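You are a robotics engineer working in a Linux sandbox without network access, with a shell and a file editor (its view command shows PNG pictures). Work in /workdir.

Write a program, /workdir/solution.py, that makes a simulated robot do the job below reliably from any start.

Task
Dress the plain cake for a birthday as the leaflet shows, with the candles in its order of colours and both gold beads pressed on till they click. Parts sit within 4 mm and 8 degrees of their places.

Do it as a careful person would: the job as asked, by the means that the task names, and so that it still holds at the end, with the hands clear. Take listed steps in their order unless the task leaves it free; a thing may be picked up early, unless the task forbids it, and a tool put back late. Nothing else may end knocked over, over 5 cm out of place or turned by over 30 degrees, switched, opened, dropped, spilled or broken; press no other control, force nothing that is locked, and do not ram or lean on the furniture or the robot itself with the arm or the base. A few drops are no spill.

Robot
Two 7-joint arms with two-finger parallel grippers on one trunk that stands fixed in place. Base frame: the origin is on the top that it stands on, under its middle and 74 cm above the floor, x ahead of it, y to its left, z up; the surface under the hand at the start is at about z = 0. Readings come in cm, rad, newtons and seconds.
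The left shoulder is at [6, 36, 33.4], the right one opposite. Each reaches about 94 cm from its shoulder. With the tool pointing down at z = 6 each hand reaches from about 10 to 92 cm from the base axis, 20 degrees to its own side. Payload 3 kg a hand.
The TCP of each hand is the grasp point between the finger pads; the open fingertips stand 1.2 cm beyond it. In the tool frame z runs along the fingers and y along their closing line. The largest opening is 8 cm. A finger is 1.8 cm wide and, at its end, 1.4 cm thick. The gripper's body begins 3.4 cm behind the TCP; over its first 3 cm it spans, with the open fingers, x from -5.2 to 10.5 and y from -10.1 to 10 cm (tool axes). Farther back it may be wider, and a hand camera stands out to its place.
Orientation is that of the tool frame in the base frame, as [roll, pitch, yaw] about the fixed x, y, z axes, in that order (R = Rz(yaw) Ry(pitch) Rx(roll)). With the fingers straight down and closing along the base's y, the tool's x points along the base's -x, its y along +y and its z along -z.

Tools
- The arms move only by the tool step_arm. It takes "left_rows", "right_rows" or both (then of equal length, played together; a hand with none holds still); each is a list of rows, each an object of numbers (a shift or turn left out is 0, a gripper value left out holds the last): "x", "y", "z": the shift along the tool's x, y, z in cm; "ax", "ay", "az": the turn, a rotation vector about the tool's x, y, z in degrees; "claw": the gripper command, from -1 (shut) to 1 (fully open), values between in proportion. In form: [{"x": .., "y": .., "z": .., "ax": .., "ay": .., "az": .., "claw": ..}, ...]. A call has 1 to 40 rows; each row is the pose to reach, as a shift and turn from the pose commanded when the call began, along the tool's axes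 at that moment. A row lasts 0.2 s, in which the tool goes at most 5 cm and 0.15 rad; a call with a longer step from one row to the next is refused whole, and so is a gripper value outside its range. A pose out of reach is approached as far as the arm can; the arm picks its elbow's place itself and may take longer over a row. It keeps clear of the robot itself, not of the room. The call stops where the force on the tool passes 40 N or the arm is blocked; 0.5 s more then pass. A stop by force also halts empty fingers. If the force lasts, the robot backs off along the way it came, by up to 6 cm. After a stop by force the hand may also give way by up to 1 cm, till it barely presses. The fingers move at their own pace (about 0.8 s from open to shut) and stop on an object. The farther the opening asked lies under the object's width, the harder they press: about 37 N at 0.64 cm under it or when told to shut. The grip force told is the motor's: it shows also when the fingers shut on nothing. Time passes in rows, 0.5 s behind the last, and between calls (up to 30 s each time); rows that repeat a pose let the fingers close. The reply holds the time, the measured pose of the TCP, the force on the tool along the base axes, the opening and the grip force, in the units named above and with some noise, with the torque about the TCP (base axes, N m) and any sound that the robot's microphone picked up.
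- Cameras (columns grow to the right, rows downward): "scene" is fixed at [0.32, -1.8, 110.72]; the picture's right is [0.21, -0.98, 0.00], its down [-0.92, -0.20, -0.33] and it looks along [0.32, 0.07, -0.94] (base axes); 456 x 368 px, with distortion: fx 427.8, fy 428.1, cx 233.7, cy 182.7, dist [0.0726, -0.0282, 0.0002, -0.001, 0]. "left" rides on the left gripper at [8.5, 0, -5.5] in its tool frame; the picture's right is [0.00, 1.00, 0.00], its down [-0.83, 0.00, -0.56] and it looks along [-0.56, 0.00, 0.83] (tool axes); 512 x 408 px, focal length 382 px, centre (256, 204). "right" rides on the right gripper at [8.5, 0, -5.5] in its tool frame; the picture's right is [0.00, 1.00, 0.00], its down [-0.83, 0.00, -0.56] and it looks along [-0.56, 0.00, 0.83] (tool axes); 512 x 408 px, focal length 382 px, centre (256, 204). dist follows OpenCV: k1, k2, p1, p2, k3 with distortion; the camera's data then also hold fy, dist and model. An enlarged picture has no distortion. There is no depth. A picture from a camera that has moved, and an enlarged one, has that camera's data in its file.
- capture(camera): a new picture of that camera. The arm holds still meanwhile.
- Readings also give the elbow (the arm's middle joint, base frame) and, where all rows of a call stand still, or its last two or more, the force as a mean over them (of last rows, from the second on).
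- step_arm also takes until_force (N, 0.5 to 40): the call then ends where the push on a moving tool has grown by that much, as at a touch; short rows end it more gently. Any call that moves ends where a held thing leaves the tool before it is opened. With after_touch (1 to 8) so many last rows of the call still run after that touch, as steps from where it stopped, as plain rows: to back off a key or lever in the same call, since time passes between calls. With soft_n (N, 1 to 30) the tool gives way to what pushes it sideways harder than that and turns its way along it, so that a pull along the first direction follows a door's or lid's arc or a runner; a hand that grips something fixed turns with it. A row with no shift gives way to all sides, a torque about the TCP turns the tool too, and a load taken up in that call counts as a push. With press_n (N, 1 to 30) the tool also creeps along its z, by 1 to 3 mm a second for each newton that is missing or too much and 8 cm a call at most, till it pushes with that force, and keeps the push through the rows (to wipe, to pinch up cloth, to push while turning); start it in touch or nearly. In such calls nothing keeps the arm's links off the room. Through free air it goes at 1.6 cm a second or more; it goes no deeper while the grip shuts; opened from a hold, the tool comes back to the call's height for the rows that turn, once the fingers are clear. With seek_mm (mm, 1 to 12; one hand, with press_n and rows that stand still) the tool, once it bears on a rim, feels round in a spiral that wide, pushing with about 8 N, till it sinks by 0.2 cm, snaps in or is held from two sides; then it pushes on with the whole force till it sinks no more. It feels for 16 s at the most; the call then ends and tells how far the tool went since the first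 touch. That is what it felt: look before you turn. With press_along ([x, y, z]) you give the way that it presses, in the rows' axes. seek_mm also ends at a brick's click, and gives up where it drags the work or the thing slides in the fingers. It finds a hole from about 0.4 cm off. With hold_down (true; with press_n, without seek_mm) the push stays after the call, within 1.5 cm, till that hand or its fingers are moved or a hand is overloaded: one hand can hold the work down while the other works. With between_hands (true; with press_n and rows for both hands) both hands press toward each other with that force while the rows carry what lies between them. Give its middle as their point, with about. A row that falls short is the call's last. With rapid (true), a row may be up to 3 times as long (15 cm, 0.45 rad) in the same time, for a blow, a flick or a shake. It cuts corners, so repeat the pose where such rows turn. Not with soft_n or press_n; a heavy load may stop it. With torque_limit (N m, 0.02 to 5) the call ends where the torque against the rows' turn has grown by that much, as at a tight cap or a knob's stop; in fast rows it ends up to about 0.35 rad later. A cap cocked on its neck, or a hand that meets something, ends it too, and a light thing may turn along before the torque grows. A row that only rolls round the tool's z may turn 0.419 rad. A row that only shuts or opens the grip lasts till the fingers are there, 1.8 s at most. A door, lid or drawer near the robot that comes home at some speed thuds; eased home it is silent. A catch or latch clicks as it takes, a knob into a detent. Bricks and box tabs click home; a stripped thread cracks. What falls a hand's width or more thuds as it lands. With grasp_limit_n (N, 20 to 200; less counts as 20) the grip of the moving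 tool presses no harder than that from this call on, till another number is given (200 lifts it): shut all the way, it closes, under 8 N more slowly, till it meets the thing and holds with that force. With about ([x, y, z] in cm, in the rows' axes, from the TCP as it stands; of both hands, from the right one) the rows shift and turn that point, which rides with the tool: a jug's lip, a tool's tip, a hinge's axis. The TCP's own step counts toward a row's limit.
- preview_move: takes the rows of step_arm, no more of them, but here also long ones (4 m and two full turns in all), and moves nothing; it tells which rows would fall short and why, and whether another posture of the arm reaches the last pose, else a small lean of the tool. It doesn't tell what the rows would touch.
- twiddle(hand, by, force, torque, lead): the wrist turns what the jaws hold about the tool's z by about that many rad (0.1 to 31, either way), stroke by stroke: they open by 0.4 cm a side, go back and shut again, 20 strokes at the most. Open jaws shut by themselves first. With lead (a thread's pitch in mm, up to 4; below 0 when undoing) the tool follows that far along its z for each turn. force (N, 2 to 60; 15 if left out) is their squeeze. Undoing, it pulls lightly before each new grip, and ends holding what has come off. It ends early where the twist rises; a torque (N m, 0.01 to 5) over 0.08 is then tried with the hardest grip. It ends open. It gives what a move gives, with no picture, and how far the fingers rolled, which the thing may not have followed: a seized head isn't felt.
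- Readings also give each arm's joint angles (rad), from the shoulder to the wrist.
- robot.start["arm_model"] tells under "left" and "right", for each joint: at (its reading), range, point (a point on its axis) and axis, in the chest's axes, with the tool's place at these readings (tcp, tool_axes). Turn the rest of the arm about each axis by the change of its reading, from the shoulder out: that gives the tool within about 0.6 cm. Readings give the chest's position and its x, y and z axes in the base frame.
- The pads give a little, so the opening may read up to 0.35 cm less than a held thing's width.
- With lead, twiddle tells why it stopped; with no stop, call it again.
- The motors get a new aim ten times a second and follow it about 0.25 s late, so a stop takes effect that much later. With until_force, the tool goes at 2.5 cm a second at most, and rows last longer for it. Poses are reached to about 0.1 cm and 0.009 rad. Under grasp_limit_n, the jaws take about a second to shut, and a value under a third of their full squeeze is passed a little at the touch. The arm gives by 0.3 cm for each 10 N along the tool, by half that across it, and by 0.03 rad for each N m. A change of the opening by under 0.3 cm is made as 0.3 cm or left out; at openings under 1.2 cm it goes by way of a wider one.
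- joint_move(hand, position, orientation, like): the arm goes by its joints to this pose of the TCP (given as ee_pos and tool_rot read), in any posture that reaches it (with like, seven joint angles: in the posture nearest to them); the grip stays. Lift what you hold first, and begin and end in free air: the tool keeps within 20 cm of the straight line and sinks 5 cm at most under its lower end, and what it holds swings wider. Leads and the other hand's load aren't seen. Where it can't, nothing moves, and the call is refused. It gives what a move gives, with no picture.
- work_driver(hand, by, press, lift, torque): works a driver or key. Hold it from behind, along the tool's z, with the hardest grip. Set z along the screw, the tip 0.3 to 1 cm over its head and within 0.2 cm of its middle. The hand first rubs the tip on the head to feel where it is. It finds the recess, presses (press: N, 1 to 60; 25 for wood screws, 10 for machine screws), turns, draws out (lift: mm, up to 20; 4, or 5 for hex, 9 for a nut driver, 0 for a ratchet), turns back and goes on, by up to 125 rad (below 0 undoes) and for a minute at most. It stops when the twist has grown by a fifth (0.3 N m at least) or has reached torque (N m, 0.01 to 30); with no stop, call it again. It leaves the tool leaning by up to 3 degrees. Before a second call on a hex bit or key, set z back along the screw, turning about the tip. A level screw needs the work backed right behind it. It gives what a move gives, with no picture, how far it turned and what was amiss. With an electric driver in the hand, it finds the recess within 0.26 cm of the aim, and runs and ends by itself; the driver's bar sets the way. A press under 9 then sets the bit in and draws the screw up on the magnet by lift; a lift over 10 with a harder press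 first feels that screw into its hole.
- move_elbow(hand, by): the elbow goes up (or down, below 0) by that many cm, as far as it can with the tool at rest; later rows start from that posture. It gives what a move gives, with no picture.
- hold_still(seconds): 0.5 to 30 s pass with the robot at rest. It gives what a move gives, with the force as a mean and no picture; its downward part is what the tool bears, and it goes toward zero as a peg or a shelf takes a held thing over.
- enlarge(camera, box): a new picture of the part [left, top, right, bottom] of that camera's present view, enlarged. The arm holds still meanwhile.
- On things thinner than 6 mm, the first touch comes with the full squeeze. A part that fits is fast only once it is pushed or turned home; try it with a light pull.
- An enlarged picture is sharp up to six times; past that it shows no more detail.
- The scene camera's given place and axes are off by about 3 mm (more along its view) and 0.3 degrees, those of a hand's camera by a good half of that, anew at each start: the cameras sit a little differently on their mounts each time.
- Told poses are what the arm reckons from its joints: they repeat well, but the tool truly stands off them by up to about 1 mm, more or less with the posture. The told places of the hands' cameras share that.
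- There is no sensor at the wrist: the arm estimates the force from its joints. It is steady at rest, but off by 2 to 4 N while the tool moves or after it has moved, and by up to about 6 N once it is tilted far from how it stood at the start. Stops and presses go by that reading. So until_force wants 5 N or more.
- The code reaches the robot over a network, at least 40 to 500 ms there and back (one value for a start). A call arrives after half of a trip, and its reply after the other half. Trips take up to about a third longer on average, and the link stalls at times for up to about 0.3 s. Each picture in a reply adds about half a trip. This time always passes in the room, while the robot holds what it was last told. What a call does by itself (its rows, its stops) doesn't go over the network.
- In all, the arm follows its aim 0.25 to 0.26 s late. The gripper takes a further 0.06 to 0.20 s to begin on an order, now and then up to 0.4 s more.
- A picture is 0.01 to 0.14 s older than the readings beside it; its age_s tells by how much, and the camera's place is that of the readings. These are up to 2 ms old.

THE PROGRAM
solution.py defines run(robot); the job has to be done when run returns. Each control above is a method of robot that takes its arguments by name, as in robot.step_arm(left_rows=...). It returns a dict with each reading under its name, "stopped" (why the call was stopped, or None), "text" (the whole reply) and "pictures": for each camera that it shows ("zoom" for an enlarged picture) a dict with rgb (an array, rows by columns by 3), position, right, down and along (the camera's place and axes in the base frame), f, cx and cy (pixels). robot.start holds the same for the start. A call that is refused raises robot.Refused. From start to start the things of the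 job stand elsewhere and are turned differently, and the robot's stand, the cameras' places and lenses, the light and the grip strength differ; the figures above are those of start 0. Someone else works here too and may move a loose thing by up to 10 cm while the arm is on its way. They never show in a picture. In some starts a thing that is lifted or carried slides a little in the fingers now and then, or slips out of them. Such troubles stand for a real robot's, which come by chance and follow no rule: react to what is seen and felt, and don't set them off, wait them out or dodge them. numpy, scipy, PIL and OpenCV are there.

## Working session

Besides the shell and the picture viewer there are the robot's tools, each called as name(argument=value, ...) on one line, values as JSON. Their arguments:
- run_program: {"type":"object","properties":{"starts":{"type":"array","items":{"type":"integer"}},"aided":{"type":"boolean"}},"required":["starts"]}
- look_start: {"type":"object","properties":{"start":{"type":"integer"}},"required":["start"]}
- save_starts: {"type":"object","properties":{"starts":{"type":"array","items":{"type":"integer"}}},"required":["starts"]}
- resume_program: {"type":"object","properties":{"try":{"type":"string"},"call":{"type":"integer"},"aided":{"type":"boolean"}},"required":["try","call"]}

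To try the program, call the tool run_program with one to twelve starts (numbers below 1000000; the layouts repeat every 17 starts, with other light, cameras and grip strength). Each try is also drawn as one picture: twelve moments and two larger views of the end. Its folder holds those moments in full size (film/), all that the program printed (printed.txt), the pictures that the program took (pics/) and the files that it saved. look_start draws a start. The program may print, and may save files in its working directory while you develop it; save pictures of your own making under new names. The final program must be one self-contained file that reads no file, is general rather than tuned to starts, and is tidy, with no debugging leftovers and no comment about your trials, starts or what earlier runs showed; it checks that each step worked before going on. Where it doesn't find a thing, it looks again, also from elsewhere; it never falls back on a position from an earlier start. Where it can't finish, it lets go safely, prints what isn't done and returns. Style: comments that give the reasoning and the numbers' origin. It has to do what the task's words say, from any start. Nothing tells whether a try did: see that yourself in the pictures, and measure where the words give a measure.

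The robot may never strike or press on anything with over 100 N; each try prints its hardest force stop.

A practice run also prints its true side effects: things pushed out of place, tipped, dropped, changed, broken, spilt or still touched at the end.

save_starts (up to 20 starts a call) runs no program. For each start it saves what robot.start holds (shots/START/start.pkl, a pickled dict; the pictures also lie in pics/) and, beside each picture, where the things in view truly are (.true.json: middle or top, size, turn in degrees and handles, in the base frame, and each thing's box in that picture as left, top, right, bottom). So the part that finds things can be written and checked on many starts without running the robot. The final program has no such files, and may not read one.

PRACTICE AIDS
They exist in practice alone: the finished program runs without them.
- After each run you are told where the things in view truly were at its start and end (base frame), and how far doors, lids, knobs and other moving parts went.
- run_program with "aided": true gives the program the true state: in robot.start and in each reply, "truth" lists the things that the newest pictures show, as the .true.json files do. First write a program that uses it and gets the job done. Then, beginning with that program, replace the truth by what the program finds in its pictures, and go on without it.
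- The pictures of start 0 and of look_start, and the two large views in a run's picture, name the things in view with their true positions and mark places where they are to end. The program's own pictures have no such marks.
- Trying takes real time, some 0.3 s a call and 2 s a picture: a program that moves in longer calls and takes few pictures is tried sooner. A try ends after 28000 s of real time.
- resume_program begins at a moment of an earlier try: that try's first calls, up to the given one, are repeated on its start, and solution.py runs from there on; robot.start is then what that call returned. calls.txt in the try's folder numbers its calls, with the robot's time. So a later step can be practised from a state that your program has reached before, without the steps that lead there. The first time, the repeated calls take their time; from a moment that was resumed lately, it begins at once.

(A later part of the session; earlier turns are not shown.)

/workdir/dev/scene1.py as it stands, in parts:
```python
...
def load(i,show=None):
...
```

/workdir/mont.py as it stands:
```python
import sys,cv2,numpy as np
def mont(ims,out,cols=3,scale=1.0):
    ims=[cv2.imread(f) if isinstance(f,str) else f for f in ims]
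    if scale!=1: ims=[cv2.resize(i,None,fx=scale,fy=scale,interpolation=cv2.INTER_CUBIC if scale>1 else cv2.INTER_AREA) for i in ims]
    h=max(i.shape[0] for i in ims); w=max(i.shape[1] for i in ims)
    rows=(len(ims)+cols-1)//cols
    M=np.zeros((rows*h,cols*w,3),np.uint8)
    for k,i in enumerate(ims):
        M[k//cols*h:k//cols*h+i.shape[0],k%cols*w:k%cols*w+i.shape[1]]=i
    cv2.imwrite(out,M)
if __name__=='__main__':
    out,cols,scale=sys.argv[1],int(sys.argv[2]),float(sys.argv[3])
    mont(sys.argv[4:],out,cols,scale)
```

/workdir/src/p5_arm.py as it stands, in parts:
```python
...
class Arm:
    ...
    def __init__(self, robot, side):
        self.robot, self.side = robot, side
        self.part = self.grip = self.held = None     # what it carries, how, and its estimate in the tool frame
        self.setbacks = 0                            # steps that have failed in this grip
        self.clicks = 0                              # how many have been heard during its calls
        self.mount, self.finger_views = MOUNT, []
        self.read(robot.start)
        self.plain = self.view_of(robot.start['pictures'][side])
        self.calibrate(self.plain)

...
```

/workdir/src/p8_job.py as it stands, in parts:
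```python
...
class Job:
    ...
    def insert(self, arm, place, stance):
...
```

run_program(starts=[1,2,3,4,5,6,7,8], aided=true)

```text
start 1: the program ran to its end; ended at 1056 s after 743 calls; force stops 0; side effects: none; picture: runs/030_start1/film.png
truly, at the start (base frame, cm): iced plain cake middle [37.4, -10.2, 3.8], turned -90.0 degrees; candle holder middle [44.9, 19.7, 1.9], turned 161.0 degrees; red candle middle [38.5, 12.1, 4.4], turned -90.0 degrees; candle holder middle [43.3, 15.6, 1.9], turned 86.0 degrees; yellow candle middle [38.5, 25.3, 4.4], turned -90.0 degrees; candle holder middle [32.8, 32.5, 1.9], turned -162.0 degrees; green candle middle [38.5, 7.7, 4.4], turned -90.0 degrees; candle holder middle [44.6, 5.0, 2.7], turned -25.0 degrees; blue candle middle [38.5, 16.5, 4.4], turned -90.0 degrees; candle holder middle [23.8, 28.3, 1.9], turned 77.0 degrees; purple candle middle [38.5, 20.9, 4.4], turned -90.0 degrees; banner pole middle [42.6, -34.7, 8.4], turned -85.0 degrees; banner pole middle [43.4, -44.7, 8.4], turned -85.0 degrees; birthday banner middle [38.5, -43.6, 2.3], turned 81.0 degrees; pole bead middle [20.7, -34.8, 0.9], turned 128.0 degrees; pole bead middle [42.6, -27.7, 1.7], turned 139.0 degrees
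truly, at the end (base frame, cm): iced plain cake middle [37.2, -10.2, 3.8], turned -90.0 degrees; candle holder middle [35.5, -16.2, 7.3], turned -152.0 degrees; red candle middle [35.6, -4.3, 11.4], turned 82.0 degrees; candle holder middle [32.3, -6.5, 7.3], turned 73.0 degrees; yellow candle middle [32.2, -6.4, 11.4], turned 3.0 degrees; candle holder middle [35.6, -4.3, 7.3], turned 32.0 degrees; green candle middle [31.0, -10.2, 11.4], turned -22.0 degrees; candle holder middle [31.0, -10.2, 7.3], turned -50.0 degrees; blue candle middle [32.3, -13.9, 11.4], turned -41.0 degrees; candle holder middle [32.3, -13.9, 7.3], turned 17.0 degrees; purple candle middle [35.5, -16.2, 11.4], turned 67.0 degrees; banner pole middle [40.9, -4.2, 12.7], turned -101.0 degrees; banner pole middle [40.8, -16.2, 12.7], turned -49.0 degrees; birthday banner middle [40.9, -10.3, 17.5], turned 90.0 degrees; pole bead middle [40.8, -16.2, 20.2], turned 139.0 degrees; pole bead middle [40.9, -4.2, 20.2], turned -175.0 degrees
holder 4: there is no way to take the holder
blue candle: it did not go in
blue candle: the left hand needs a new plan
The cake is dressed.

start 2: the program ran to its end; ended at 1143 s after 766 calls; force stops 0; side effects: none; picture: runs/030_start2/film.png
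truly, at the start (base frame, cm): iced plain cake middle [35.4, -1.5, 3.8], turned -91.0 degrees; candle holder middle [32.7, 40.5, 1.9], turned 51.0 degrees; red candle middle [38.5, 22.1, 4.4], turned -90.0 degrees; candle holder middle [31.7, 28.8, 2.7], turned -70.0 degrees; yellow candle middle [38.5, 35.3, 4.4], turned -90.0 degrees; candle holder middle [42.2, 38.1, 2.7], turned 128.0 degrees; green candle middle [38.5, 17.7, 4.4], turned -90.0 degrees; candle holder middle [21.6, 13.9, 1.9], turned -46.0 degrees; blue candle middle [38.5, 26.5, 4.4], turned -90.0 degrees; candle holder middle [22.6, 24.7, 2.7], turned -34.0 degrees; purple candle middle [38.5, 30.9, 4.4], turned -90.0 degrees; banner pole middle [41.6, -23.8, 8.4], turned -88.0 degrees; banner pole middle [41.9, -33.8, 8.4], turned -88.0 degrees; birthday banner middle [25.1, -39.1, 2.3], turned 30.0 degrees; pole bead middle [16.7, -14.7, 0.9], turned 47.0 degrees; pole bead middle [36.2, -43.6, 0.9], turned 45.0 degrees
truly, at the end (base frame, cm): iced plain cake middle [35.2, -1.6, 3.8], turned -91.0 degrees; candle holder middle [32.7, 40.5, 1.9], turned 51.0 degrees; red candle middle [33.5, 4.3, 11.4], turned 93.0 degrees; candle holder middle [30.3, 2.1, 7.3], turned -103.0 degrees; yellow candle middle [30.3, 2.1, 11.4], turned -6.0 degrees; candle holder middle [33.6, 4.3, 7.3], turned 70.0 degrees; green candle middle [29.0, -1.6, 11.4], turned -19.0 degrees; candle holder middle [29.0, -1.6, 7.3], turned 154.0 degrees; blue candle middle [30.2, -5.3, 11.4], turned -38.0 degrees; candle holder middle [30.2, -5.3, 7.3], turned -128.0 degrees; purple candle middle [38.5, 30.9, 4.4], turned -90.0 degrees; banner pole middle [38.9, 4.3, 12.7], turned -137.0 degrees; banner pole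 middle [38.8, -7.7, 12.7], turned -66.0 degrees; birthday banner middle [38.9, -1.7, 17.5], turned -91.0 degrees; pole bead middle [38.9, 4.3, 20.2], turned 16.0 degrees; pole bead middle [38.8, -7.7, 20.2], turned -156.0 degrees
bead on the right pole: the bead is no longer where it was
bead on the right pole: the bead is no longer where it was
bead on the right pole: the bead is no longer where it was
bead on the right pole: the bead is no longer where it was
bead on the right pole: the bead is no longer where it was
holder 2: the right hand needs a new plan
holder 4: the holder is no longer where it was
holder 5: no place to look from
holder 5: no place to look from
holder 5: no place to look from
holder 5: no place to look from
holder 5: no place to look from
holder 5: no place to look from
holder 5: no place to look from
holder 5: no place to look from
holder 5: no place to look from
holder 5: no place to look from
holder 5: no place to look from
holder 5: no place to look from
holder 5: no place to look from
holder 5: no place to look from
holder 5: no place to look from
Not done: holder 5, purple candle

start 3: the program ran to its end; ended at 996 s after 694 calls; force stops 0; side effects: none; picture: runs/030_start3/film.png
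truly, at the start (base frame, cm): iced plain cake middle [35.5, 8.5, 3.8], turned -90.0 degrees; candle holder middle [44.8, 36.8, 2.7], turned -28.0 degrees; red candle middle [41.1, 32.4, 4.4], turned -90.0 degrees; candle holder middle [46.3, 41.9, 2.7], turned 109.0 degrees; yellow candle middle [41.1, 45.6, 4.4], turned -90.0 degrees; candle holder middle [37.9, 43.6, 2.7], turned -80.0 degrees; green candle middle [41.1, 28.0, 4.4], turned -90.0 degrees; candle holder middle [24.4, 32.0, 1.9], turned 81.0 degrees; blue candle middle [41.1, 36.8, 4.4], turned -90.0 degrees; candle holder middle [20.0, 23.6, 1.9], turned 66.0 degrees; purple candle middle [41.1, 41.2, 4.4], turned -90.0 degrees; banner pole middle [41.5, -15.5, 8.4], turned -93.0 degrees; banner pole middle [41.0, -25.5, 8.4], turned -93.0 degrees; birthday banner middle [30.4, -20.6, 2.3], turned 25.0 degrees; pole bead middle [21.9, -6.0, 0.9], turned 118.0 degrees; pole bead middle [35.1, -32.2, 1.7], turned 100.0 degrees
truly, at the end (base frame, cm): iced plain cake middle [35.4, 8.5, 3.8], turned -90.0 degrees; candle holder middle [30.4, 12.2, 7.3], turned -50.0 degrees; red candle middle [33.7, 14.4, 11.4], turned 55.0 degrees; candle holder middle [33.7, 14.4, 7.3], turned -88.0 degrees; yellow candle middle [30.4, 12.2, 11.4], turned -126.0 degrees; candle holder middle [30.5, 4.8, 7.3], turned -10.0 degrees; green candle middle [29.1, 8.5, 11.4], turned -30.0 degrees; candle holder middle [33.6, 2.5, 7.3], turned -22.0 degrees; blue candle middle [30.4, 4.7, 11.4], turned -43.0 degrees; candle holder middle [29.1, 8.5, 7.3], turned 129.0 degrees; purple candle middle [33.6, 2.5, 11.4], turned 43.0 degrees; banner pole middle [39.0, 14.5, 12.7], turned -88.0 degrees; banner pole middle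 [39.0, 2.5, 12.7], turned -111.0 degrees; birthday banner middle [39.0, 8.5, 17.5], turned 90.0 degrees; pole bead middle [39.0, 14.5, 20.2], turned 128.0 degrees; pole bead middle [39.0, 2.5, 20.2], turned -132.0 degrees
banner: the banner is no longer where it was
holder 2: the right arm refused: it found no way there; nothing moved
holder 4: the right arm refused: it found no way there; nothing moved
holder 5: the right arm refused: it found no way there; nothing moved
holder 5: the right arm refused: it found no way there; nothing moved
The cake is dressed.

start 4: the program ran to its end; ended at 1443 s after 849 calls; force stops 2, the hardest at 121 N; side effects: none; picture: runs/030_start4/film.png
truly, at the start (base frame, cm): iced plain cake middle [22.0, -2.1, 3.8], turned -97.0 degrees; candle holder middle [28.2, 31.7, 1.9], turned 41.0 degrees; red candle middle [33.5, 22.1, 4.4], turned -90.0 degrees; candle holder middle [34.5, 42.2, 1.9], turned -125.0 degrees; yellow candle middle [33.5, 35.3, 4.4], turned -90.0 degrees; candle holder middle [28.7, 28.9, 1.9], turned -80.0 degrees; green candle middle [33.5, 17.7, 4.4], turned -90.0 degrees; blue candle middle [33.5, 26.5, 4.4], turned -90.0 degrees; purple candle middle [33.5, 30.9, 4.4], turned -90.0 degrees; banner pole middle [36.7, -28.8, 8.4], turned -88.0 degrees; banner pole middle [37.0, -38.8, 8.4], turned -88.0 degrees; birthday banner middle [22.9, -38.5, 2.3], turned -143.0 degrees; pole bead middle [27.2, -22.7, 1.7], turned -152.0 degrees; birthday cake leaflet middle [55.2, 6.5, 13.3], turned -87.0 degrees; candle board middle [29.5, 26.5, 1.6], turned -90.0 degrees; checked tea towel middle [30.7, 52.4, 2.2], its own corners [[22.4, 59.6, 0.5], [22.4, 46.3, 0.5],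 [38.0, 45.6, 4.0], [35.0, 59.6, 0.6]], 21% lying open
truly, at the end (base frame, cm): iced plain cake middle [21.9, -2.2, 3.8], turned -97.0 degrees; candle holder middle [49.1, -27.1, 1.1], turned 66.0 degrees; red candle middle [20.9, 3.9, 11.4], turned 47.0 degrees; candle holder middle [16.6, -5.4, 7.3], turned 22.0 degrees; candle holder middle [48.9, -39.1, 1.1], turned 155.0 degrees; green candle middle [33.5, 17.7, 4.4], turned -90.0 degrees; candle holder middle [17.4, 2.0, 7.3], turned -8.0 degrees; candle holder middle [20.9, 3.9, 7.3], turned 38.0 degrees; purple candle middle [33.5, 30.9, 4.4], turned -90.0 degrees; banner pole middle [26.2, 3.4, 12.7], turned -99.0 degrees; banner pole middle [24.8, -8.5, 12.7], turned -46.0 degrees; birthday banner middle [25.5, -2.5, 17.5], turned -97.0 degrees; pole bead middle [10.2, -25.2, 0.9], turned -154.0 degrees; pole bead middle [26.2, 3.4, 20.2], turned -139.0 degrees; checked tea towel middle [30.7, 52.4, 2.2], its own corners [[22.4, 59.6, 0.5], [22.4, 46.3, 0.5], [38.0, 45.6, 4.0], [35.0, 59.6, 0.6]], 21% lying open; small blue tray middle [30.5, 52.5, 2.0], turned -90.0 degrees
bead on the right pole: there is no way to take the bead
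bead on the right pole: there is no way to take the bead
bead on the right pole: the left arm refused: it found no way there; nothing moved
bead on the right pole: there is no way to take the bead
bead on the right pole: there is no way to take the bead
bead on the right pole: there is no way to take the bead
bead on the right pole: the left arm refused: it found no way there; nothing moved
bead on the right pole: there is no way to take the bead
bead on the right pole: there is no way to take the bead
bead on the right pole: there is no way to take the bead
bead on the right pole: there is no way to take the bead
bead on the right pole: there is no way to take the bead
holder 3: the right arm refused: it found no way there; nothing moved
holder 3: the right arm has no free way
holder 3: there is no way to take the holder
holder 3: the right arm refused: it found no way there; nothing moved
holder 3: there is no way to take the holder
holder 3: there is no way to take the holder
holder 3: the right arm refused: it found no way there; nothing moved
holder 3: there is no way to take the holder
holder 4: the right arm was stopped on its way
holder 5: the right arm was stopped on its way
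holder 5: the right arm was stopped on its way
holder 5: the right arm was stopped on its way
holder 5: the right arm was stopped on its way
holder 5: the right arm was stopped on its way
bead on the right pole: there is no way to take the bead
bead on the right pole: the left arm was stopped on its way
bead on the right pole: there is no way to take the bead
bead on the right pole: there is no way to take the bead
bead on the right pole: there is no way to take the bead
bead on the right pole: there is no way to take the bead
bead on the right pole: there is no way to take the bead
holder 3: the right arm was stopped on its way
holder 3: the right arm was stopped on its way
holder 3: the right arm was stopped on its way
holder 3: the right arm was stopped on its way
holder 3: the right arm was stopped on its way
holder 5: the right arm was stopped on its way
holder 5: the right arm was stopped on its way
holder 5: the right arm was stopped on its way
holder 5: the right arm was stopped on its way
holder 5: the right arm was stopped on its way
Stopped: the right arm was stopped on its way
Not done: bead on the right pole, holder 3, holder 5, green candle, purple candle

start 5: the program ran to its end; ended at 1137 s after 815 calls; force stops 0; side effects: none; picture: runs/030_start5/film.png
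truly, at the start (base frame, cm): iced plain cake middle [37.1, -3.1, 3.8], turned 178.0 degrees; candle holder middle [46.2, 35.9, 2.7], turned -174.0 degrees; red candle middle [38.5, 22.1, 4.4], turned -90.0 degrees; candle holder middle [45.1, 31.6, 1.9], turned -135.0 degrees; yellow candle middle [38.5, 35.3, 4.4], turned -90.0 degrees; candle holder middle [33.9, 27.3, 2.7], turned -133.0 degrees; green candle middle [38.5, 17.7, 4.4], turned -90.0 degrees; candle holder middle [22.6, 16.5, 2.7], turned -134.0 degrees; blue candle middle [38.5, 26.5, 4.4], turned -90.0 degrees; candle holder middle [35.9, 12.3, 1.1], turned 122.0 degrees; purple candle middle [38.5, 30.9, 4.4], turned -90.0 degrees; banner pole middle [41.5, -24.5, 8.4], turned -90.0 degrees; banner pole middle [41.5, -34.5, 8.4], turned -90.0 degrees; birthday banner middle [44.3, -43.6, 1.5], turned 16.0 degrees; pole bead middle [24.3, -24.5, 1.7], turned -109.0 degrees; pole bead middle [26.7, -37.7, 1.7], turned 105.0 degrees
truly, at the end (base frame, cm): iced plain cake middle [37.0, -3.0, 3.8], turned 178.0 degrees; candle holder middle [43.0, -1.4, 7.3], turned -143.0 degrees; red candle middle [43.0, -1.5, 11.4], turned 3.0 degrees; candle holder middle [33.4, 2.1, 7.3], turned -55.0 degrees; yellow candle middle [40.9, 1.8, 11.4], turned -86.0 degrees; candle holder middle [40.9, 1.8, 7.3], turned 98.0 degrees; green candle middle [37.1, 3.2, 11.4], turned -132.0 degrees; candle holder middle [37.2, 3.2, 7.3], turned -22.0 degrees; blue candle middle [33.4, 2.1, 11.4], turned 2.0 degrees; candle holder middle [31.1, -1.1, 7.3], turned 88.0 degrees; purple candle middle [31.1, -1.1, 11.4], turned -28.0 degrees; banner pole middle [42.9, -6.7, 12.7], turned -100.0 degrees; banner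 pole middle [30.9, -6.4, 12.7], turned -53.0 degrees; birthday banner middle [36.9, -6.5, 17.5], turned -2.0 degrees; pole bead middle [42.9, -6.7, 20.2], turned 172.0 degrees; pole bead middle [30.9, -6.4, 20.2], turned 165.0 degrees
holder 3: there is no way to take the holder
blue candle: the left hand fell short
blue candle: it did not go in
blue candle: it is not seen to sit right
blue candle: the candle is no longer where it was
blue candle: there is no way to take the candle
blue candle: there is no way to take the candle
The cake is dressed.

start 6: the program ran to its end; ended at 1691 s after 1080 calls; force stops 0; side effects: none; picture: runs/030_start6/film.png
truly, at the start (base frame, cm): iced plain cake middle [28.5, -1.4, 3.8], turned 11.0 degrees; candle holder middle [32.3, 28.8, 1.9], turned 30.0 degrees; red candle middle [38.5, 22.1, 4.4], turned -90.0 degrees; candle holder middle [35.0, 41.5, 1.9], turned -74.0 degrees; yellow candle middle [38.5, 35.3, 4.4], turned -90.0 degrees; candle holder middle [45.6, 37.8, 1.9], turned 62.0 degrees; green candle middle [38.5, 17.7, 4.4], turned -90.0 degrees; candle holder middle [44.0, 26.1, 1.9], turned 2.0 degrees; blue candle middle [38.5, 26.5, 4.4], turned -90.0 degrees; candle holder middle [24.6, 43.9, 1.9], turned 10.0 degrees; purple candle middle [38.5, 30.9, 4.4], turned -90.0 degrees; banner pole middle [45.1, -27.2, 8.4], turned -95.0 degrees; banner pole middle [44.3, -37.2, 8.4], turned -95.0 degrees; birthday banner middle [30.4, -42.0, 2.3], turned -176.0 degrees; pole bead middle [14.3, -20.6, 0.9], turned 105.0 degrees; pole bead middle [26.4, -30.9, 1.7], turned 44.0 degrees
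truly, at the end (base frame, cm): iced plain cake middle [28.7, -1.6, 3.8], turned 11.0 degrees; candle holder middle [29.9, -7.7, 7.3], turned -144.0 degrees; red candle middle [23.2, -4.4, 11.4], turned 168.0 degrees; candle holder middle [23.2, -4.4, 7.3], turned 71.0 degrees; yellow candle middle [25.8, -7.2, 11.4], turned -160.0 degrees; candle holder middle [33.3, -5.7, 7.3], turned -108.0 degrees; green candle middle [29.9, -7.7, 11.4], turned 115.0 degrees; candle holder middle [25.9, -7.2, 7.3], turned -27.0 degrees; blue candle middle [33.2, -5.7, 11.4], turned -121.0 degrees; candle holder middle [34.8, -2.1, 7.3], turned -141.0 degrees; purple candle middle [34.8, -2.1, 11.4], turned -43.0 degrees; banner pole middle [22.1, 0.8, 12.7], turned -110.0 degrees; banner pole middle [34.0, 3.0, 12.7], turned 21.0 degrees; birthday banner middle [28.1, 1.9, 17.5], turned 11.0 degrees; pole bead middle [22.1, 0.8, 20.2], turned 66.0 degrees; pole bead middle [34.1, 3.0, 20.2], turned -89.0 degrees
bead on the left pole: it did not go in
bead on the left pole: the left hand needs a new plan
bead on the right pole: the bead is no longer where it was
bead on the right pole: the bead is no longer where it was
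bead on the right pole: the bead is no longer where it was
bead on the right pole: the bead is no longer where it was
bead on the right pole: the bead is no longer where it was
holder 3: there is no way to take the holder
holder 3: there is no way to take the holder
holder 2: the holder has moved
holder 2: the holder is no longer where it was
holder 2: the left arm refused: it found no way there; nothing moved
holder 2: the left arm refused: it found no way there; nothing moved
holder 2: the left arm refused: it found no way there; nothing moved
holder 2: the left arm refused: it found no way there; nothing moved
holder 2: the left arm refused: it found no way there; nothing moved
The cake is dressed.

start 7: the program ran to its end; ended at 1070 s after 659 calls; force stops 0; side effects: none; picture: runs/030_start7/film.png
truly, at the start (base frame, cm): iced plain cake middle [36.9, 7.7, 3.8], turned -92.0 degrees; candle holder middle [34.8, 50.0, 1.1], turned 52.0 degrees; red candle middle [38.5, 32.1, 4.4], turned -90.0 degrees; candle holder middle [42.9, 51.9, 1.9], turned 150.0 degrees; yellow candle middle [38.5, 45.3, 4.4], turned -90.0 degrees; candle holder middle [32.8, 39.5, 2.7], turned -64.0 degrees; green candle middle [38.5, 27.7, 4.4], turned -90.0 degrees; candle holder middle [33.6, 27.1, 2.7], turned 38.0 degrees; blue candle middle [38.5, 36.5, 4.4], turned -90.0 degrees; candle holder middle [42.6, 32.0, 1.9], turned 110.0 degrees; purple candle middle [38.5, 40.9, 4.4], turned -90.0 degrees; banner pole middle [41.3, -15.0, 8.4], turned -93.0 degrees; banner pole middle [40.8, -24.9, 8.4], turned -93.0 degrees; birthday banner middle [48.2, -17.4, 1.1], turned -74.0 degrees; pole bead middle [17.0, -14.7, 0.9], turned 83.0 degrees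; pole bead middle [22.9, -31.2, 1.7], turned 100.0 degrees
truly, at the end (base frame, cm): iced plain cake middle [36.7, 7.7, 3.8], turned -92.0 degrees; candle holder middle [35.2, 13.7, 7.3], turned -66.0 degrees; red candle middle [35.3, 13.6, 11.4], turned 117.0 degrees; candle holder middle [34.9, 1.8, 7.3], turned -33.0 degrees; yellow candle middle [31.9, 11.6, 11.4], turned -117.0 degrees; candle holder middle [31.6, 4.1, 7.3], turned -55.0 degrees; green candle middle [30.5, 7.9, 11.4], turned -50.0 degrees; candle holder middle [30.5, 7.9, 7.3], turned -5.0 degrees; blue candle middle [31.6, 4.1, 11.4], turned -42.0 degrees; candle holder middle [31.9, 11.6, 7.3], turned -157.0 degrees; purple candle middle [34.9, 1.8, 11.4], turned 74.0 degrees; banner pole middle [40.5, 13.6, 12.7], turned -46.0 degrees; banner pole middle [40.2, 1.5, 12.7], turned -143.0 degrees; birthday banner middle [40.4, 7.6, 17.5], turned -92.0 degrees; pole bead middle [40.5, 13.6, 20.2], turned 61.0 degrees; pole bead middle [40.2, 1.5, 20.2], turned 29.0 degrees
The cake is dressed.

start 8: the program ran to its end; ended at 983 s after 631 calls; force stops 0; side effects: none; picture: runs/030_start8/film.png
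truly, at the start (base frame, cm): iced plain cake middle [35.0, -0.5, 3.8], turned -87.0 degrees; candle holder middle [44.5, 37.7, 2.7], turned -85.0 degrees; red candle middle [38.5, 22.1, 4.4], turned -90.0 degrees; candle holder middle [45.2, 32.3, 2.7], turned -33.0 degrees; yellow candle middle [38.5, 35.3, 4.4], turned -90.0 degrees; candle holder middle [33.1, 32.1, 1.9], turned -107.0 degrees; green candle middle [38.5, 17.7, 4.4], turned -90.0 degrees; candle holder middle [24.2, 33.8, 2.7], turned 135.0 degrees; blue candle middle [38.5, 26.5, 4.4], turned -90.0 degrees; candle holder middle [21.6, 17.3, 1.9], turned 46.0 degrees; purple candle middle [38.5, 30.9, 4.4], turned -90.0 degrees; banner pole middle [43.2, -26.6, 8.4], turned -90.0 degrees; banner pole middle [43.2, -36.6, 8.4], turned -90.0 degrees; birthday banner middle [28.1, -31.1, 2.3], turned 144.0 degrees; pole bead middle [27.1, -19.6, 1.7], turned -164.0 degrees; pole bead middle [38.4, -42.1, 1.7], turned -4.0 degrees
truly, at the end (base frame, cm): iced plain cake middle [34.8, -0.5, 3.8], turned -87.0 degrees; candle holder middle [33.5, -6.5, 7.3], turned 162.0 degrees; red candle middle [32.8, 5.4, 11.4], turned 108.0 degrees; candle holder middle [32.8, 5.4, 7.3], turned 152.0 degrees; yellow candle middle [29.7, 3.0, 11.4], turned 77.0 degrees; candle holder middle [29.7, 3.0, 7.3], turned -39.0 degrees; green candle middle [28.7, -0.8, 11.4], turned -175.0 degrees; candle holder middle [30.1, -4.5, 7.3], turned 15.0 degrees; blue candle middle [30.2, -4.4, 11.4], turned 106.0 degrees; candle holder middle [28.7, -0.9, 7.3], turned -75.0 degrees; purple candle middle [33.5, -6.5, 11.4], turned 81.0 degrees; banner pole middle [38.0, 5.7, 12.7], turned -136.0 degrees; banner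 pole middle [38.8, -6.3, 12.7], turned -25.0 degrees; birthday banner middle [38.4, -0.2, 17.5], turned 93.0 degrees; pole bead middle [38.0, 5.7, 20.2], turned 175.0 degrees; pole bead middle [38.8, -6.3, 20.2], turned 82.0 degrees
The cake is dressed.
```

```bash
cd /workdir && cp solution.py v/sol030.py
grep -v -e see_load runs/030_start4/log.txt | cut -c1-140 | sed 's/  */ /g' | grep -v -e "follow" -e examine > v/l.txt; grep -n STOPPED v/l.txt | head -5; n=$(grep -n STOPPED v/l.txt | head -1 | cut -d: -f1); sed -n "$((n-25)),$((n+12))p" v/l.txt
```

```text
251: 574 975 139 STOPPED joint_move stopped (right hand): the arm was blocked (hand on something outside); the commanded pose is now the m
279: 661 1119 145 STOPPED joint_move stopped (right hand): the force on the tool passed its limit at 92 N (the readings are from after the 
283: 662 1121 145 STOPPED joint_move stopped (right hand): the arm was blocked (hand on something outside); the commanded pose is now the m
287: 663 1123 146 STOPPED joint_move stopped (right hand): the arm was blocked (hand on something outside); the commanded pose is now the m
291: 664 1125 146 STOPPED joint_move stopped (right hand): the arm was blocked (hand on something outside); the commanded pose is now the m
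 496 807 107 study -> [34.48 42.2 1.85] t1 s0.75 e11.0 err [-0.02 -0. -0.05] t0
 496 807 121 picking -> None
 496 807 121 TROUBLE in pick there is no way to take the holder
 496 807 121 pick holder
 496 807 121 study holder [28.65 28.93 1.86] t100 s0.81 e10.1
 498 828 122 go_look -> left [32. 26.9 16. ] p34 y-30
 504 838 122 go_look -> right [27.2 22.8 15.3] p6 y75
 505 838 122 study -> [28.66 28.92 1.86] t100 s0.78 e12.0 err [-0.04 0.02 -0.04] t99
 505 838 126 picking -> left [27.3 28.8 2.8] p14 y-3 held [0.55 0. 0.55] a110 rise [0. 0. 3.5]
 519 867 129 shut_on -> 0.35 of 0.48
 522 870 130 lay_down left [ 49.5 -37.7 2.1] p22 y-127
 533 895 133 fill ===== holder 2
 533 895 133 pick holder
 533 895 133 study holder [18.14 15.95 2.58] t0 s0.81 e11.0
 536 901 133 go_look -> left [18.1 12. 22.7] p34 y-90
 544 916 135 go_look -> right [13.9 11.4 15.8] p6 y45
 545 916 135 study -> [18.14 15.96 2.58] t0 s0.81 e10.8 err [ 0.04 0.06 -0.12] t0
 545 916 136 picking -> right [18. 15.5 5. ] p0 y-111 held [0.5 0. 4.28] a0 rise [0. 0. 3.5]
 555 939 138 shut_on -> 1.51 of 1.64
 558 942 138 insert right [18. 2.2 9.7] p0 y-7
 568 966 139 push_home -> (np.True_, array([0.03, 0. , 0.02]), array([-1.1, -1.2, 0. ]))
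 572 970 139 sits -> ('holder 2', np.True_, '[17.38 2.09 7.25] t0 s0.74 e5.3', array([-0.02, -0.01, -0.03]), 'err [-0.02 -0.01 -0.05]
 572 970 139 fill ===== holder 4
 572 970 139 pick holder
 572 970 139 study holder [ 48.99 -27.04 1.19] t100 s0.00 e0.0
 574 975 139 STOPPED joint_move stopped (right hand): the arm was blocked (hand on something outside); the commanded pose is now the m
 574 975 139 TROUBLE in go_look the right arm was stopped on its way
 574 975 139 pick holder
 574 975 139 study holder [34.48 42.2 1.85] t1 s0.75 e11.0
 578 982 139 go_look -> left [37.9 44.1 16. ] p34 y30
 581 990 140 go_look -> left [40.4 43.8 15.2] p6 y-165
 582 990 140 study -> [34.48 42.2 1.86] t1 s0.73 e10.7 err [-0.02 0. -0.04] t0
 582 990 142 picking -> left [34.5 42. 4.2] p20 y85 held [-1.65 0. 3.89] a20 rise [4.4 0.93 4.5 ]
 590 1007 142 shut_on -> 1.57 of 1.64
 593 1010 142 insert left [16.7 -5.1 9.7] p20 y-127
 605 1032 143 push_home -> (np.True_, array([-0.02, -0. , 0.14]), array([0.8, 1.3, 0.1]))
 609 1036 143 sits -> ('holder 4', np.True_, '[16.6 -5.4 7.29] t0 s0.77 e5.7', array([ 0.01, 0.02, -0.02]), 'err [ 0. -0.1 -0.01]
 609 1036 143 fill ===== holder 1
```

View /workdir/runs/030_start4/film.png

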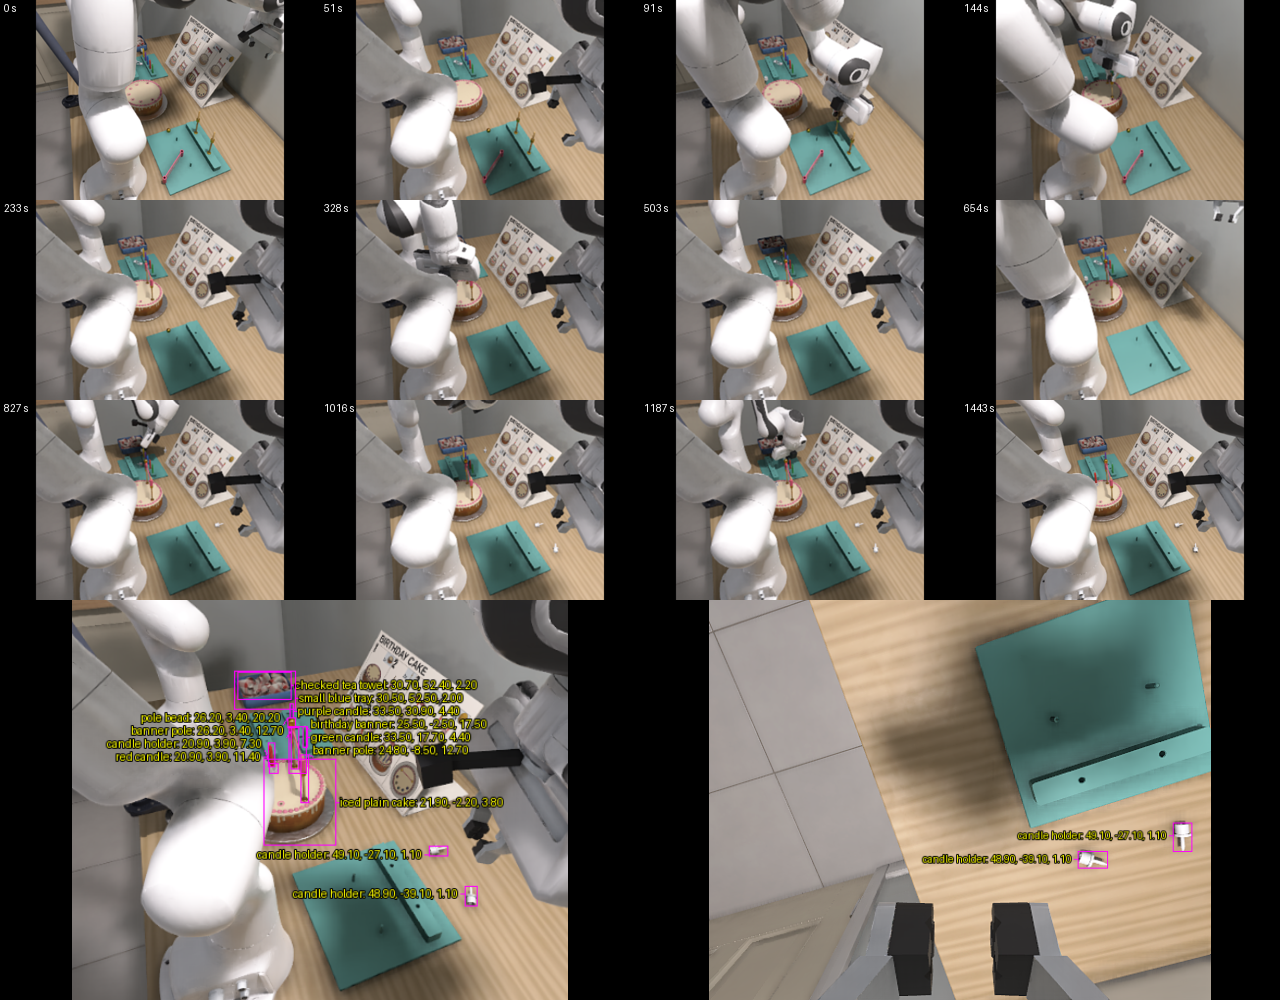

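```bash
cd /workdir && cat > v/t6.py <<'E'
import sys; sys.path.insert(0,'/workdir/dev')
from lib import *
rec=pickle.load(open('/workdir/runs/030_start4/rec.pkl','rb'))
n=0
for i,(nm,k,r) in enumerate(rec):
    if isinstance(r,dict) and r.get('stopped') and nm=='joint_move':
        s=k['hand']; n+=1
        if n<5 or 'left' in s or 'limit' in r['stopped']: print(i,s,'goal',np.round(k['position'],1),np.round(k['like'],2),'at',r[s+'_ee_pos'],r[s+'_tool_rot'],r[s+'_joint angles'],r[s+'_wrist_force'],'\n   ',r['stopped'][:230])
for i in (572,573,574,575):
    nm,k,r=rec[i]; print(i,nm,k if nm=='joint_move' else '',r.get('right_ee_pos'),r.get('right_joint angles'))
E
python3 v/t6.py
```

```text
574 right goal [ 52.8 -28.1  27.3] [0.04 0.19 0.05 1.95 0.19 1.57 0.3 ] at [51.36, -27.49, 27.44] [3.133, -0.592, 2.888] [0.047, 0.143, 0.051, 2.009, 0.195, 1.55, 0.295] [-0.9, 0.2, -0.6] 
    stopped (right hand): the arm was blocked (hand on something outside); the commanded pose is now the measured one
661 right goal [ 52.8 -28.1  27.3] [0.04 0.19 0.05 1.95 0.19 1.57 0.3 ] at [52.38, -26.8, 27.55] [3.126, -0.593, 2.941] [0.066, 0.18, 0.052, 1.957, 0.182, 1.569, 0.271] [-1.1, -1.1, -1.8] 
    stopped (right hand): the force on the tool passed its limit at 92 N (the readings are from after the stop); the commanded pose is now the measured one
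662 right goal [ 52.7 -40.   15.4] [-0.04  0.37 -0.08  2.03  0.11  1.34  0.08] at [51.39, -27.29, 26.85] [3.126, -0.581, 2.955] [0.063, 0.152, 0.051, 2.012, 0.173, 1.534, 0.251] [0.5, -0.4, -0.5] 
    stopped (right hand): the arm was blocked (hand on something outside); the commanded pose is now the measured one
663 right goal [ 52.8 -28.1  15.3] [-0.01  0.36  0.11  2.04  0.17  1.31  0.27] at [51.75, -27.69, 20.05] [3.131, -0.572, 2.917] [0.056, 0.243, 0.051, 2.075, 0.18, 1.37, 0.251] [0.7, 0.1, -0.5] 
    stopped (right hand): the arm was blocked (hand on something outside); the commanded pose is now the measured one
775 left goal [68.1 10.2 42.3] [ 0.4   0.05 -0.03  2.16 -0.19  0.02 -0.19] at [66.54, 7.76, 41.53] [2.697, 0.79, 2.163] [0.351, 0.047, 0.052, 2.166, -0.288, 0.047, -0.106] [2.6, 2.1, -0.2] 
    stopped (left hand): the force on the tool passed its limit at 121 N (the readings are from after the stop); the commanded pose is now the measured one
572 enlarge  None None
573 joint_move {'hand': 'right', 'like': [0.3385855311383258, -0.23224432329666608, 0.9110349940320268, 2.4514890663778135, 0.22740097381491653, 0.8591646623650879, 1.2063946488294313], 'position': [20.406480117120548, 7.7610420752742035, 25.1580166900887], 'orientation': [-3.127484056222593, 0.008512887937354607, 3.0195208122810206]} [20.39, 7.81, 25.15] [0.347, -0.227, 0.904, 2.45, 0.222, 0.859, 1.211]
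574 joint_move {'hand': 'right', 'like': [0.041467608316286146, 0.1878413599722494, 0.045788563271889, 1.9511197301464573, 0.18595094109262883, 1.5708933987880063, 0.2963143812709026], 'position': [52.77058246111908, -28.052944444350782, 27.345094502076964], 'orientation': [3.141592653589793, -0.5974048892968506, 2.879793265790644]} [51.36, -27.49, 27.44] [0.047, 0.143, 0.051, 2.009, 0.195, 1.55, 0.295]
575 joint_move {'hand': 'right', 'like': [-0.45024320788383554, -0.6249981913559924, -0.06763365102207904, 2.442658380176637, -0.10745741345460508, 1.6657889528181349, -0.18994630872483276], 'position': [29.999999999999986, -52.19999999999999, 40.0], 'orientation': [3.141592653589793, -0.3490658503988655, 2.8415926535897933]} [29.97, -52.24, 40.04] [-0.456, -0.625, -0.065, 2.442, -0.106, 1.667, -0.194]
```

```bash
cd /workdir && python3 - <<'E'
import cv2,numpy as np
ims=[cv2.imread('runs/030_start%d/pics/000_scene.png'%s) for s in (4,1,2,3,5,6)]
ims=[cv2.resize(i,(456,368)) for i in ims]
cv2.imwrite('v/p.png',np.vstack([np.hstack(ims[:3]),np.hstack(ims[3:])]))
E
```

```text
(no output)
```

View /workdir/v/p.png

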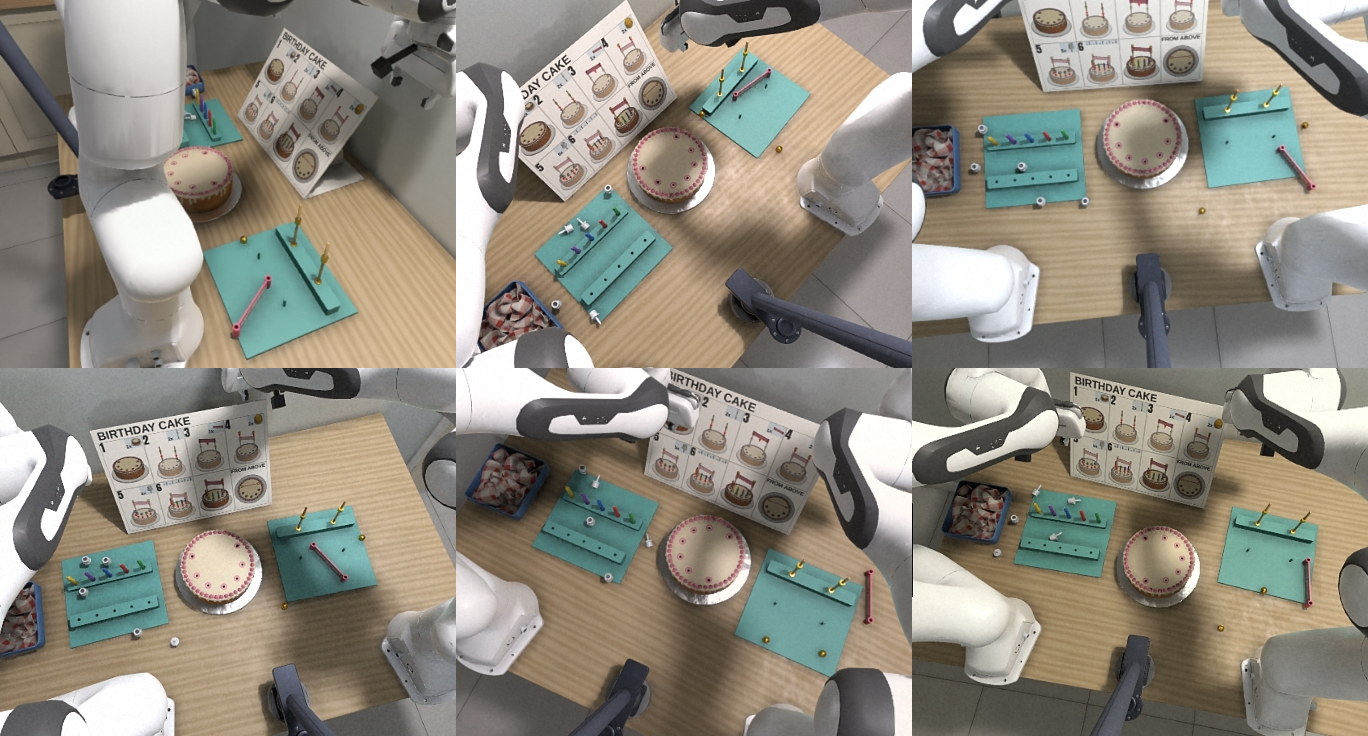

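```bash
cd /workdir && cat > v/t7.py <<'E'
import sys; sys.path.insert(0,'/workdir/dev')
from lib import *
import json,glob
ims=[]
for L in range(17):
    s=[n for n in range(100,140) if n%17==L][0]
    st=pickle.load(open('/workdir/shots/%d/start.pkl'%s,'rb')); p=st['pictures']['scene']
    t=json.load(open('/workdir/shots/%d/pics/000_scene.true.json'%s)); t=t if isinstance(t,list) else t['things']
    lf=[x for x in t if 'leaflet' in x['name']]
    print(L,s,np.round(p['position'],0),[(x['centre'],x['yaw']) for x in lf],[ (x['name'],x['centre']) for x in t if not any(k in x['name'] for k in ('cake','candle','pole','banner','tray','towel'))])
    x,y=np.meshgrid(np.arange(100,-20,-0.5),np.arange(100,-100,-0.5),indexing='ij')
    R=np.column_stack([p[k] for k in ('right','down','along')]); P=(np.stack([x,y,0*x],-1)-p['position'])@R
    uv=P[...,:2]/np.maximum(P[...,2:],1); r2=(uv**2).sum(-1,keepdims=True); d=p['dist']; uv=uv*(1+d[0]*r2+d[1]*r2*r2); uv[r2[...,0]>0.8]=9
    px=(uv*(p['f'],p.get('fy',p['f']))+(p['cx'],p['cy'])).astype(np.float32)
    im=cv2.remap(np.ascontiguousarray(p['rgb'][...,::-1]),px,None,cv2.INTER_LINEAR)
    for X in (70,80): im[int((100-X)*2),::6]=(0,0,255)
    for Y in (70,-70): im[::6,int((100-Y)*2)]=(0,0,255)
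    cv2.putText(im,str(L),(4,20),0,0.7,(0,255,255),2); ims.append(im)
ims.append(0*im)
cv2.imwrite('/workdir/v/p.png',np.vstack([np.hstack(ims[i:i+3]) for i in range(0,18,3)]))
E
python3 v/t7.py
```

```text
0 102 [ 7. 81. 74.] [] []
1 103 [  1.   7. 108.] [] []
2 104 [  4.   3. 108.] [] []
3 105 [  0.  13. 104.] [] []
4 106 [  3. -87.  34.] [([55.2, 6.5, 13.3], -87.0)] []
5 107 [  6.   9. 106.] [] []
6 108 [ 4. 77. 73.] [([60.3, 8.0, 13.3], -96.0)] []
7 109 [ 10.   8. 109.] [] []
8 110 [ -2.  -3. 105.] [] []
9 111 [  2.   6. 110.] [] []
10 112 [  2.  -3. 107.] [] []
11 113 [  2.  14. 103.] [] []
12 114 [  6.   1. 107.] [] []
13 115 [  5.  14. 104.] [] []
14 116 [ -0.  19. 108.] [([59.6, -8.2, 13.3], -91.0)] []
15 100 [  7.  -1. 106.] [] []
16 101 [-7. 76. 73.] [([61.1, 10.4, 13.3], -91.0)] []
```

View /workdir/v/p.png

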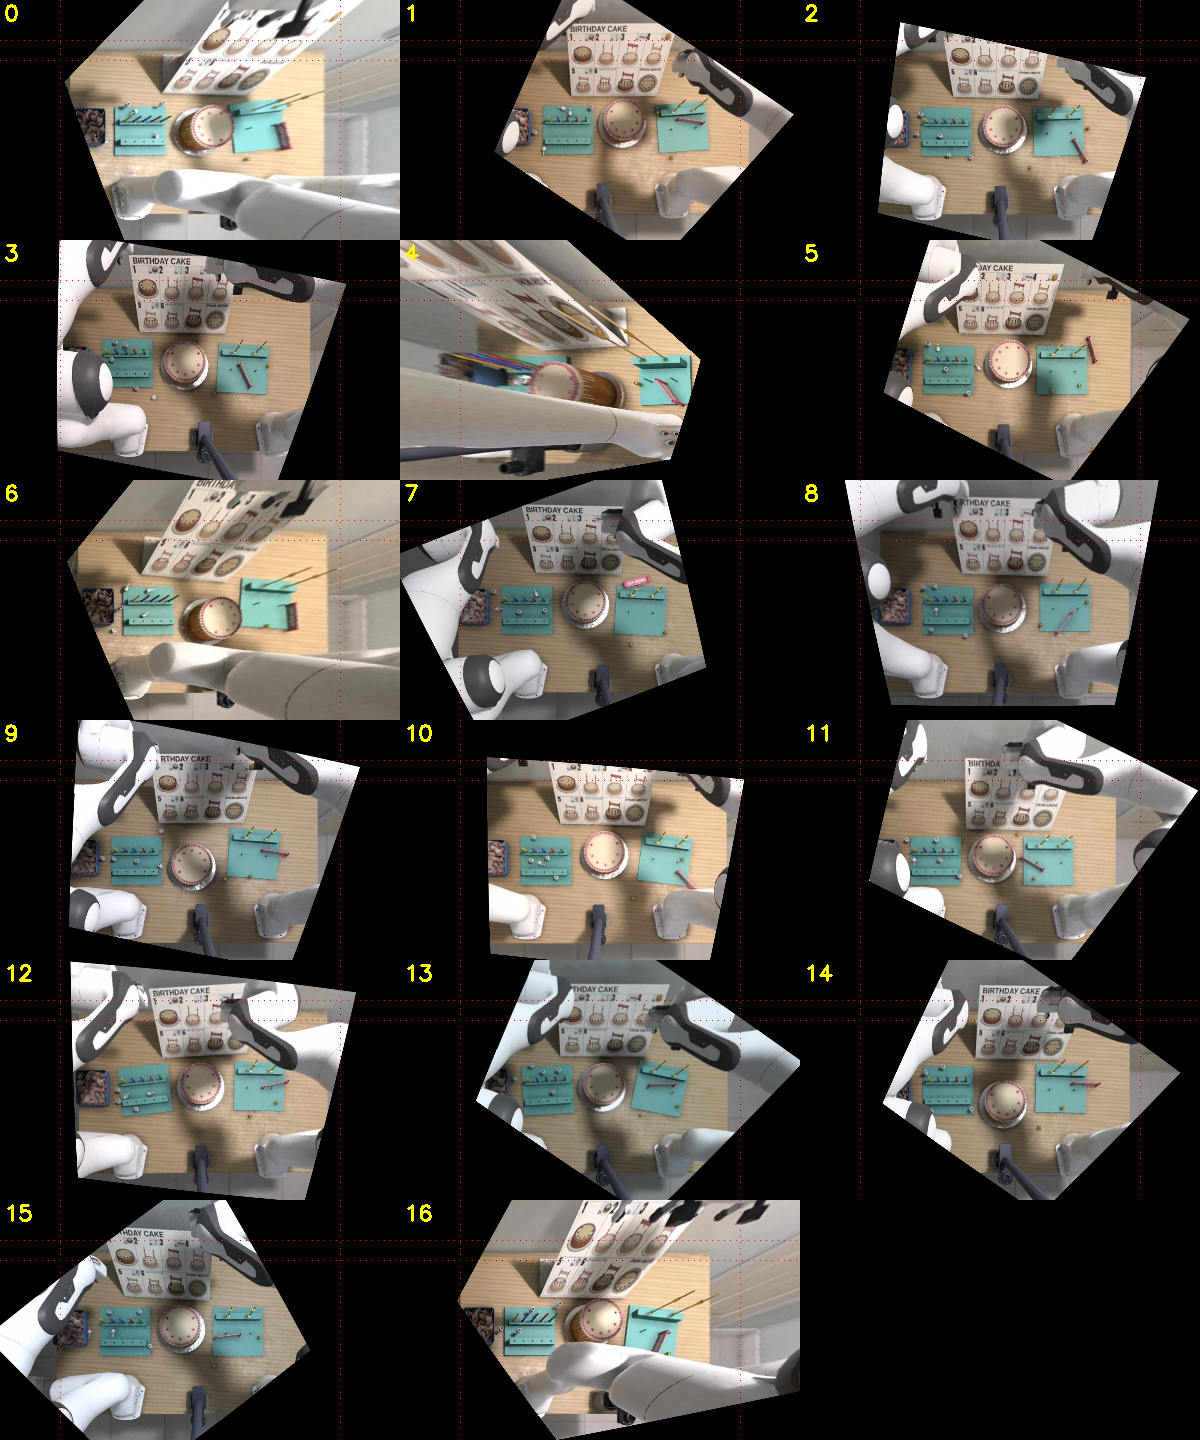

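```bash
cd /workdir && python3 - <<'E'
import cv2,numpy as np,glob,pickle
out=[]
for s in range(100,140):
    p=pickle.load(open('shots/%d/start.pkl'%s,'rb'))['pictures']['scene']
    if abs(p['position'][1])>40: out.append((s,np.round(p['position']),p['rgb'][...,::-1]))
print([(s,s%17,p.tolist()) for s,p,_ in out])
ims=[cv2.resize(i,(456,368)) for _,_,i in out[:6]]
while len(ims)<6: ims.append(0*ims[0])
cv2.imwrite('v/p.png',np.vstack([np.hstack(ims[:3]),np.hstack(ims[3:])]))
E
```

```text
[(101, 16, [-7.0, 76.0, 73.0]), (102, 0, [7.0, 81.0, 74.0]), (106, 4, [3.0, -87.0, 34.0]), (108, 6, [4.0, 77.0, 73.0]), (120, 1, [5.0, -86.0, 66.0]), (124, 5, [5.0, 78.0, 50.0]), (125, 6, [7.0, 76.0, 76.0]), (126, 7, [-10.0, 72.0, 73.0]), (130, 11, [-2.0, 83.0, 54.0]), (132, 13, [11.0, -69.0, 70.0]), (134, 15, [-6.0, 68.0, 82.0]), (135, 16, [-34.0, 94.0, 90.0]), (139, 3, [9.0, 69.0, 81.0])]
```

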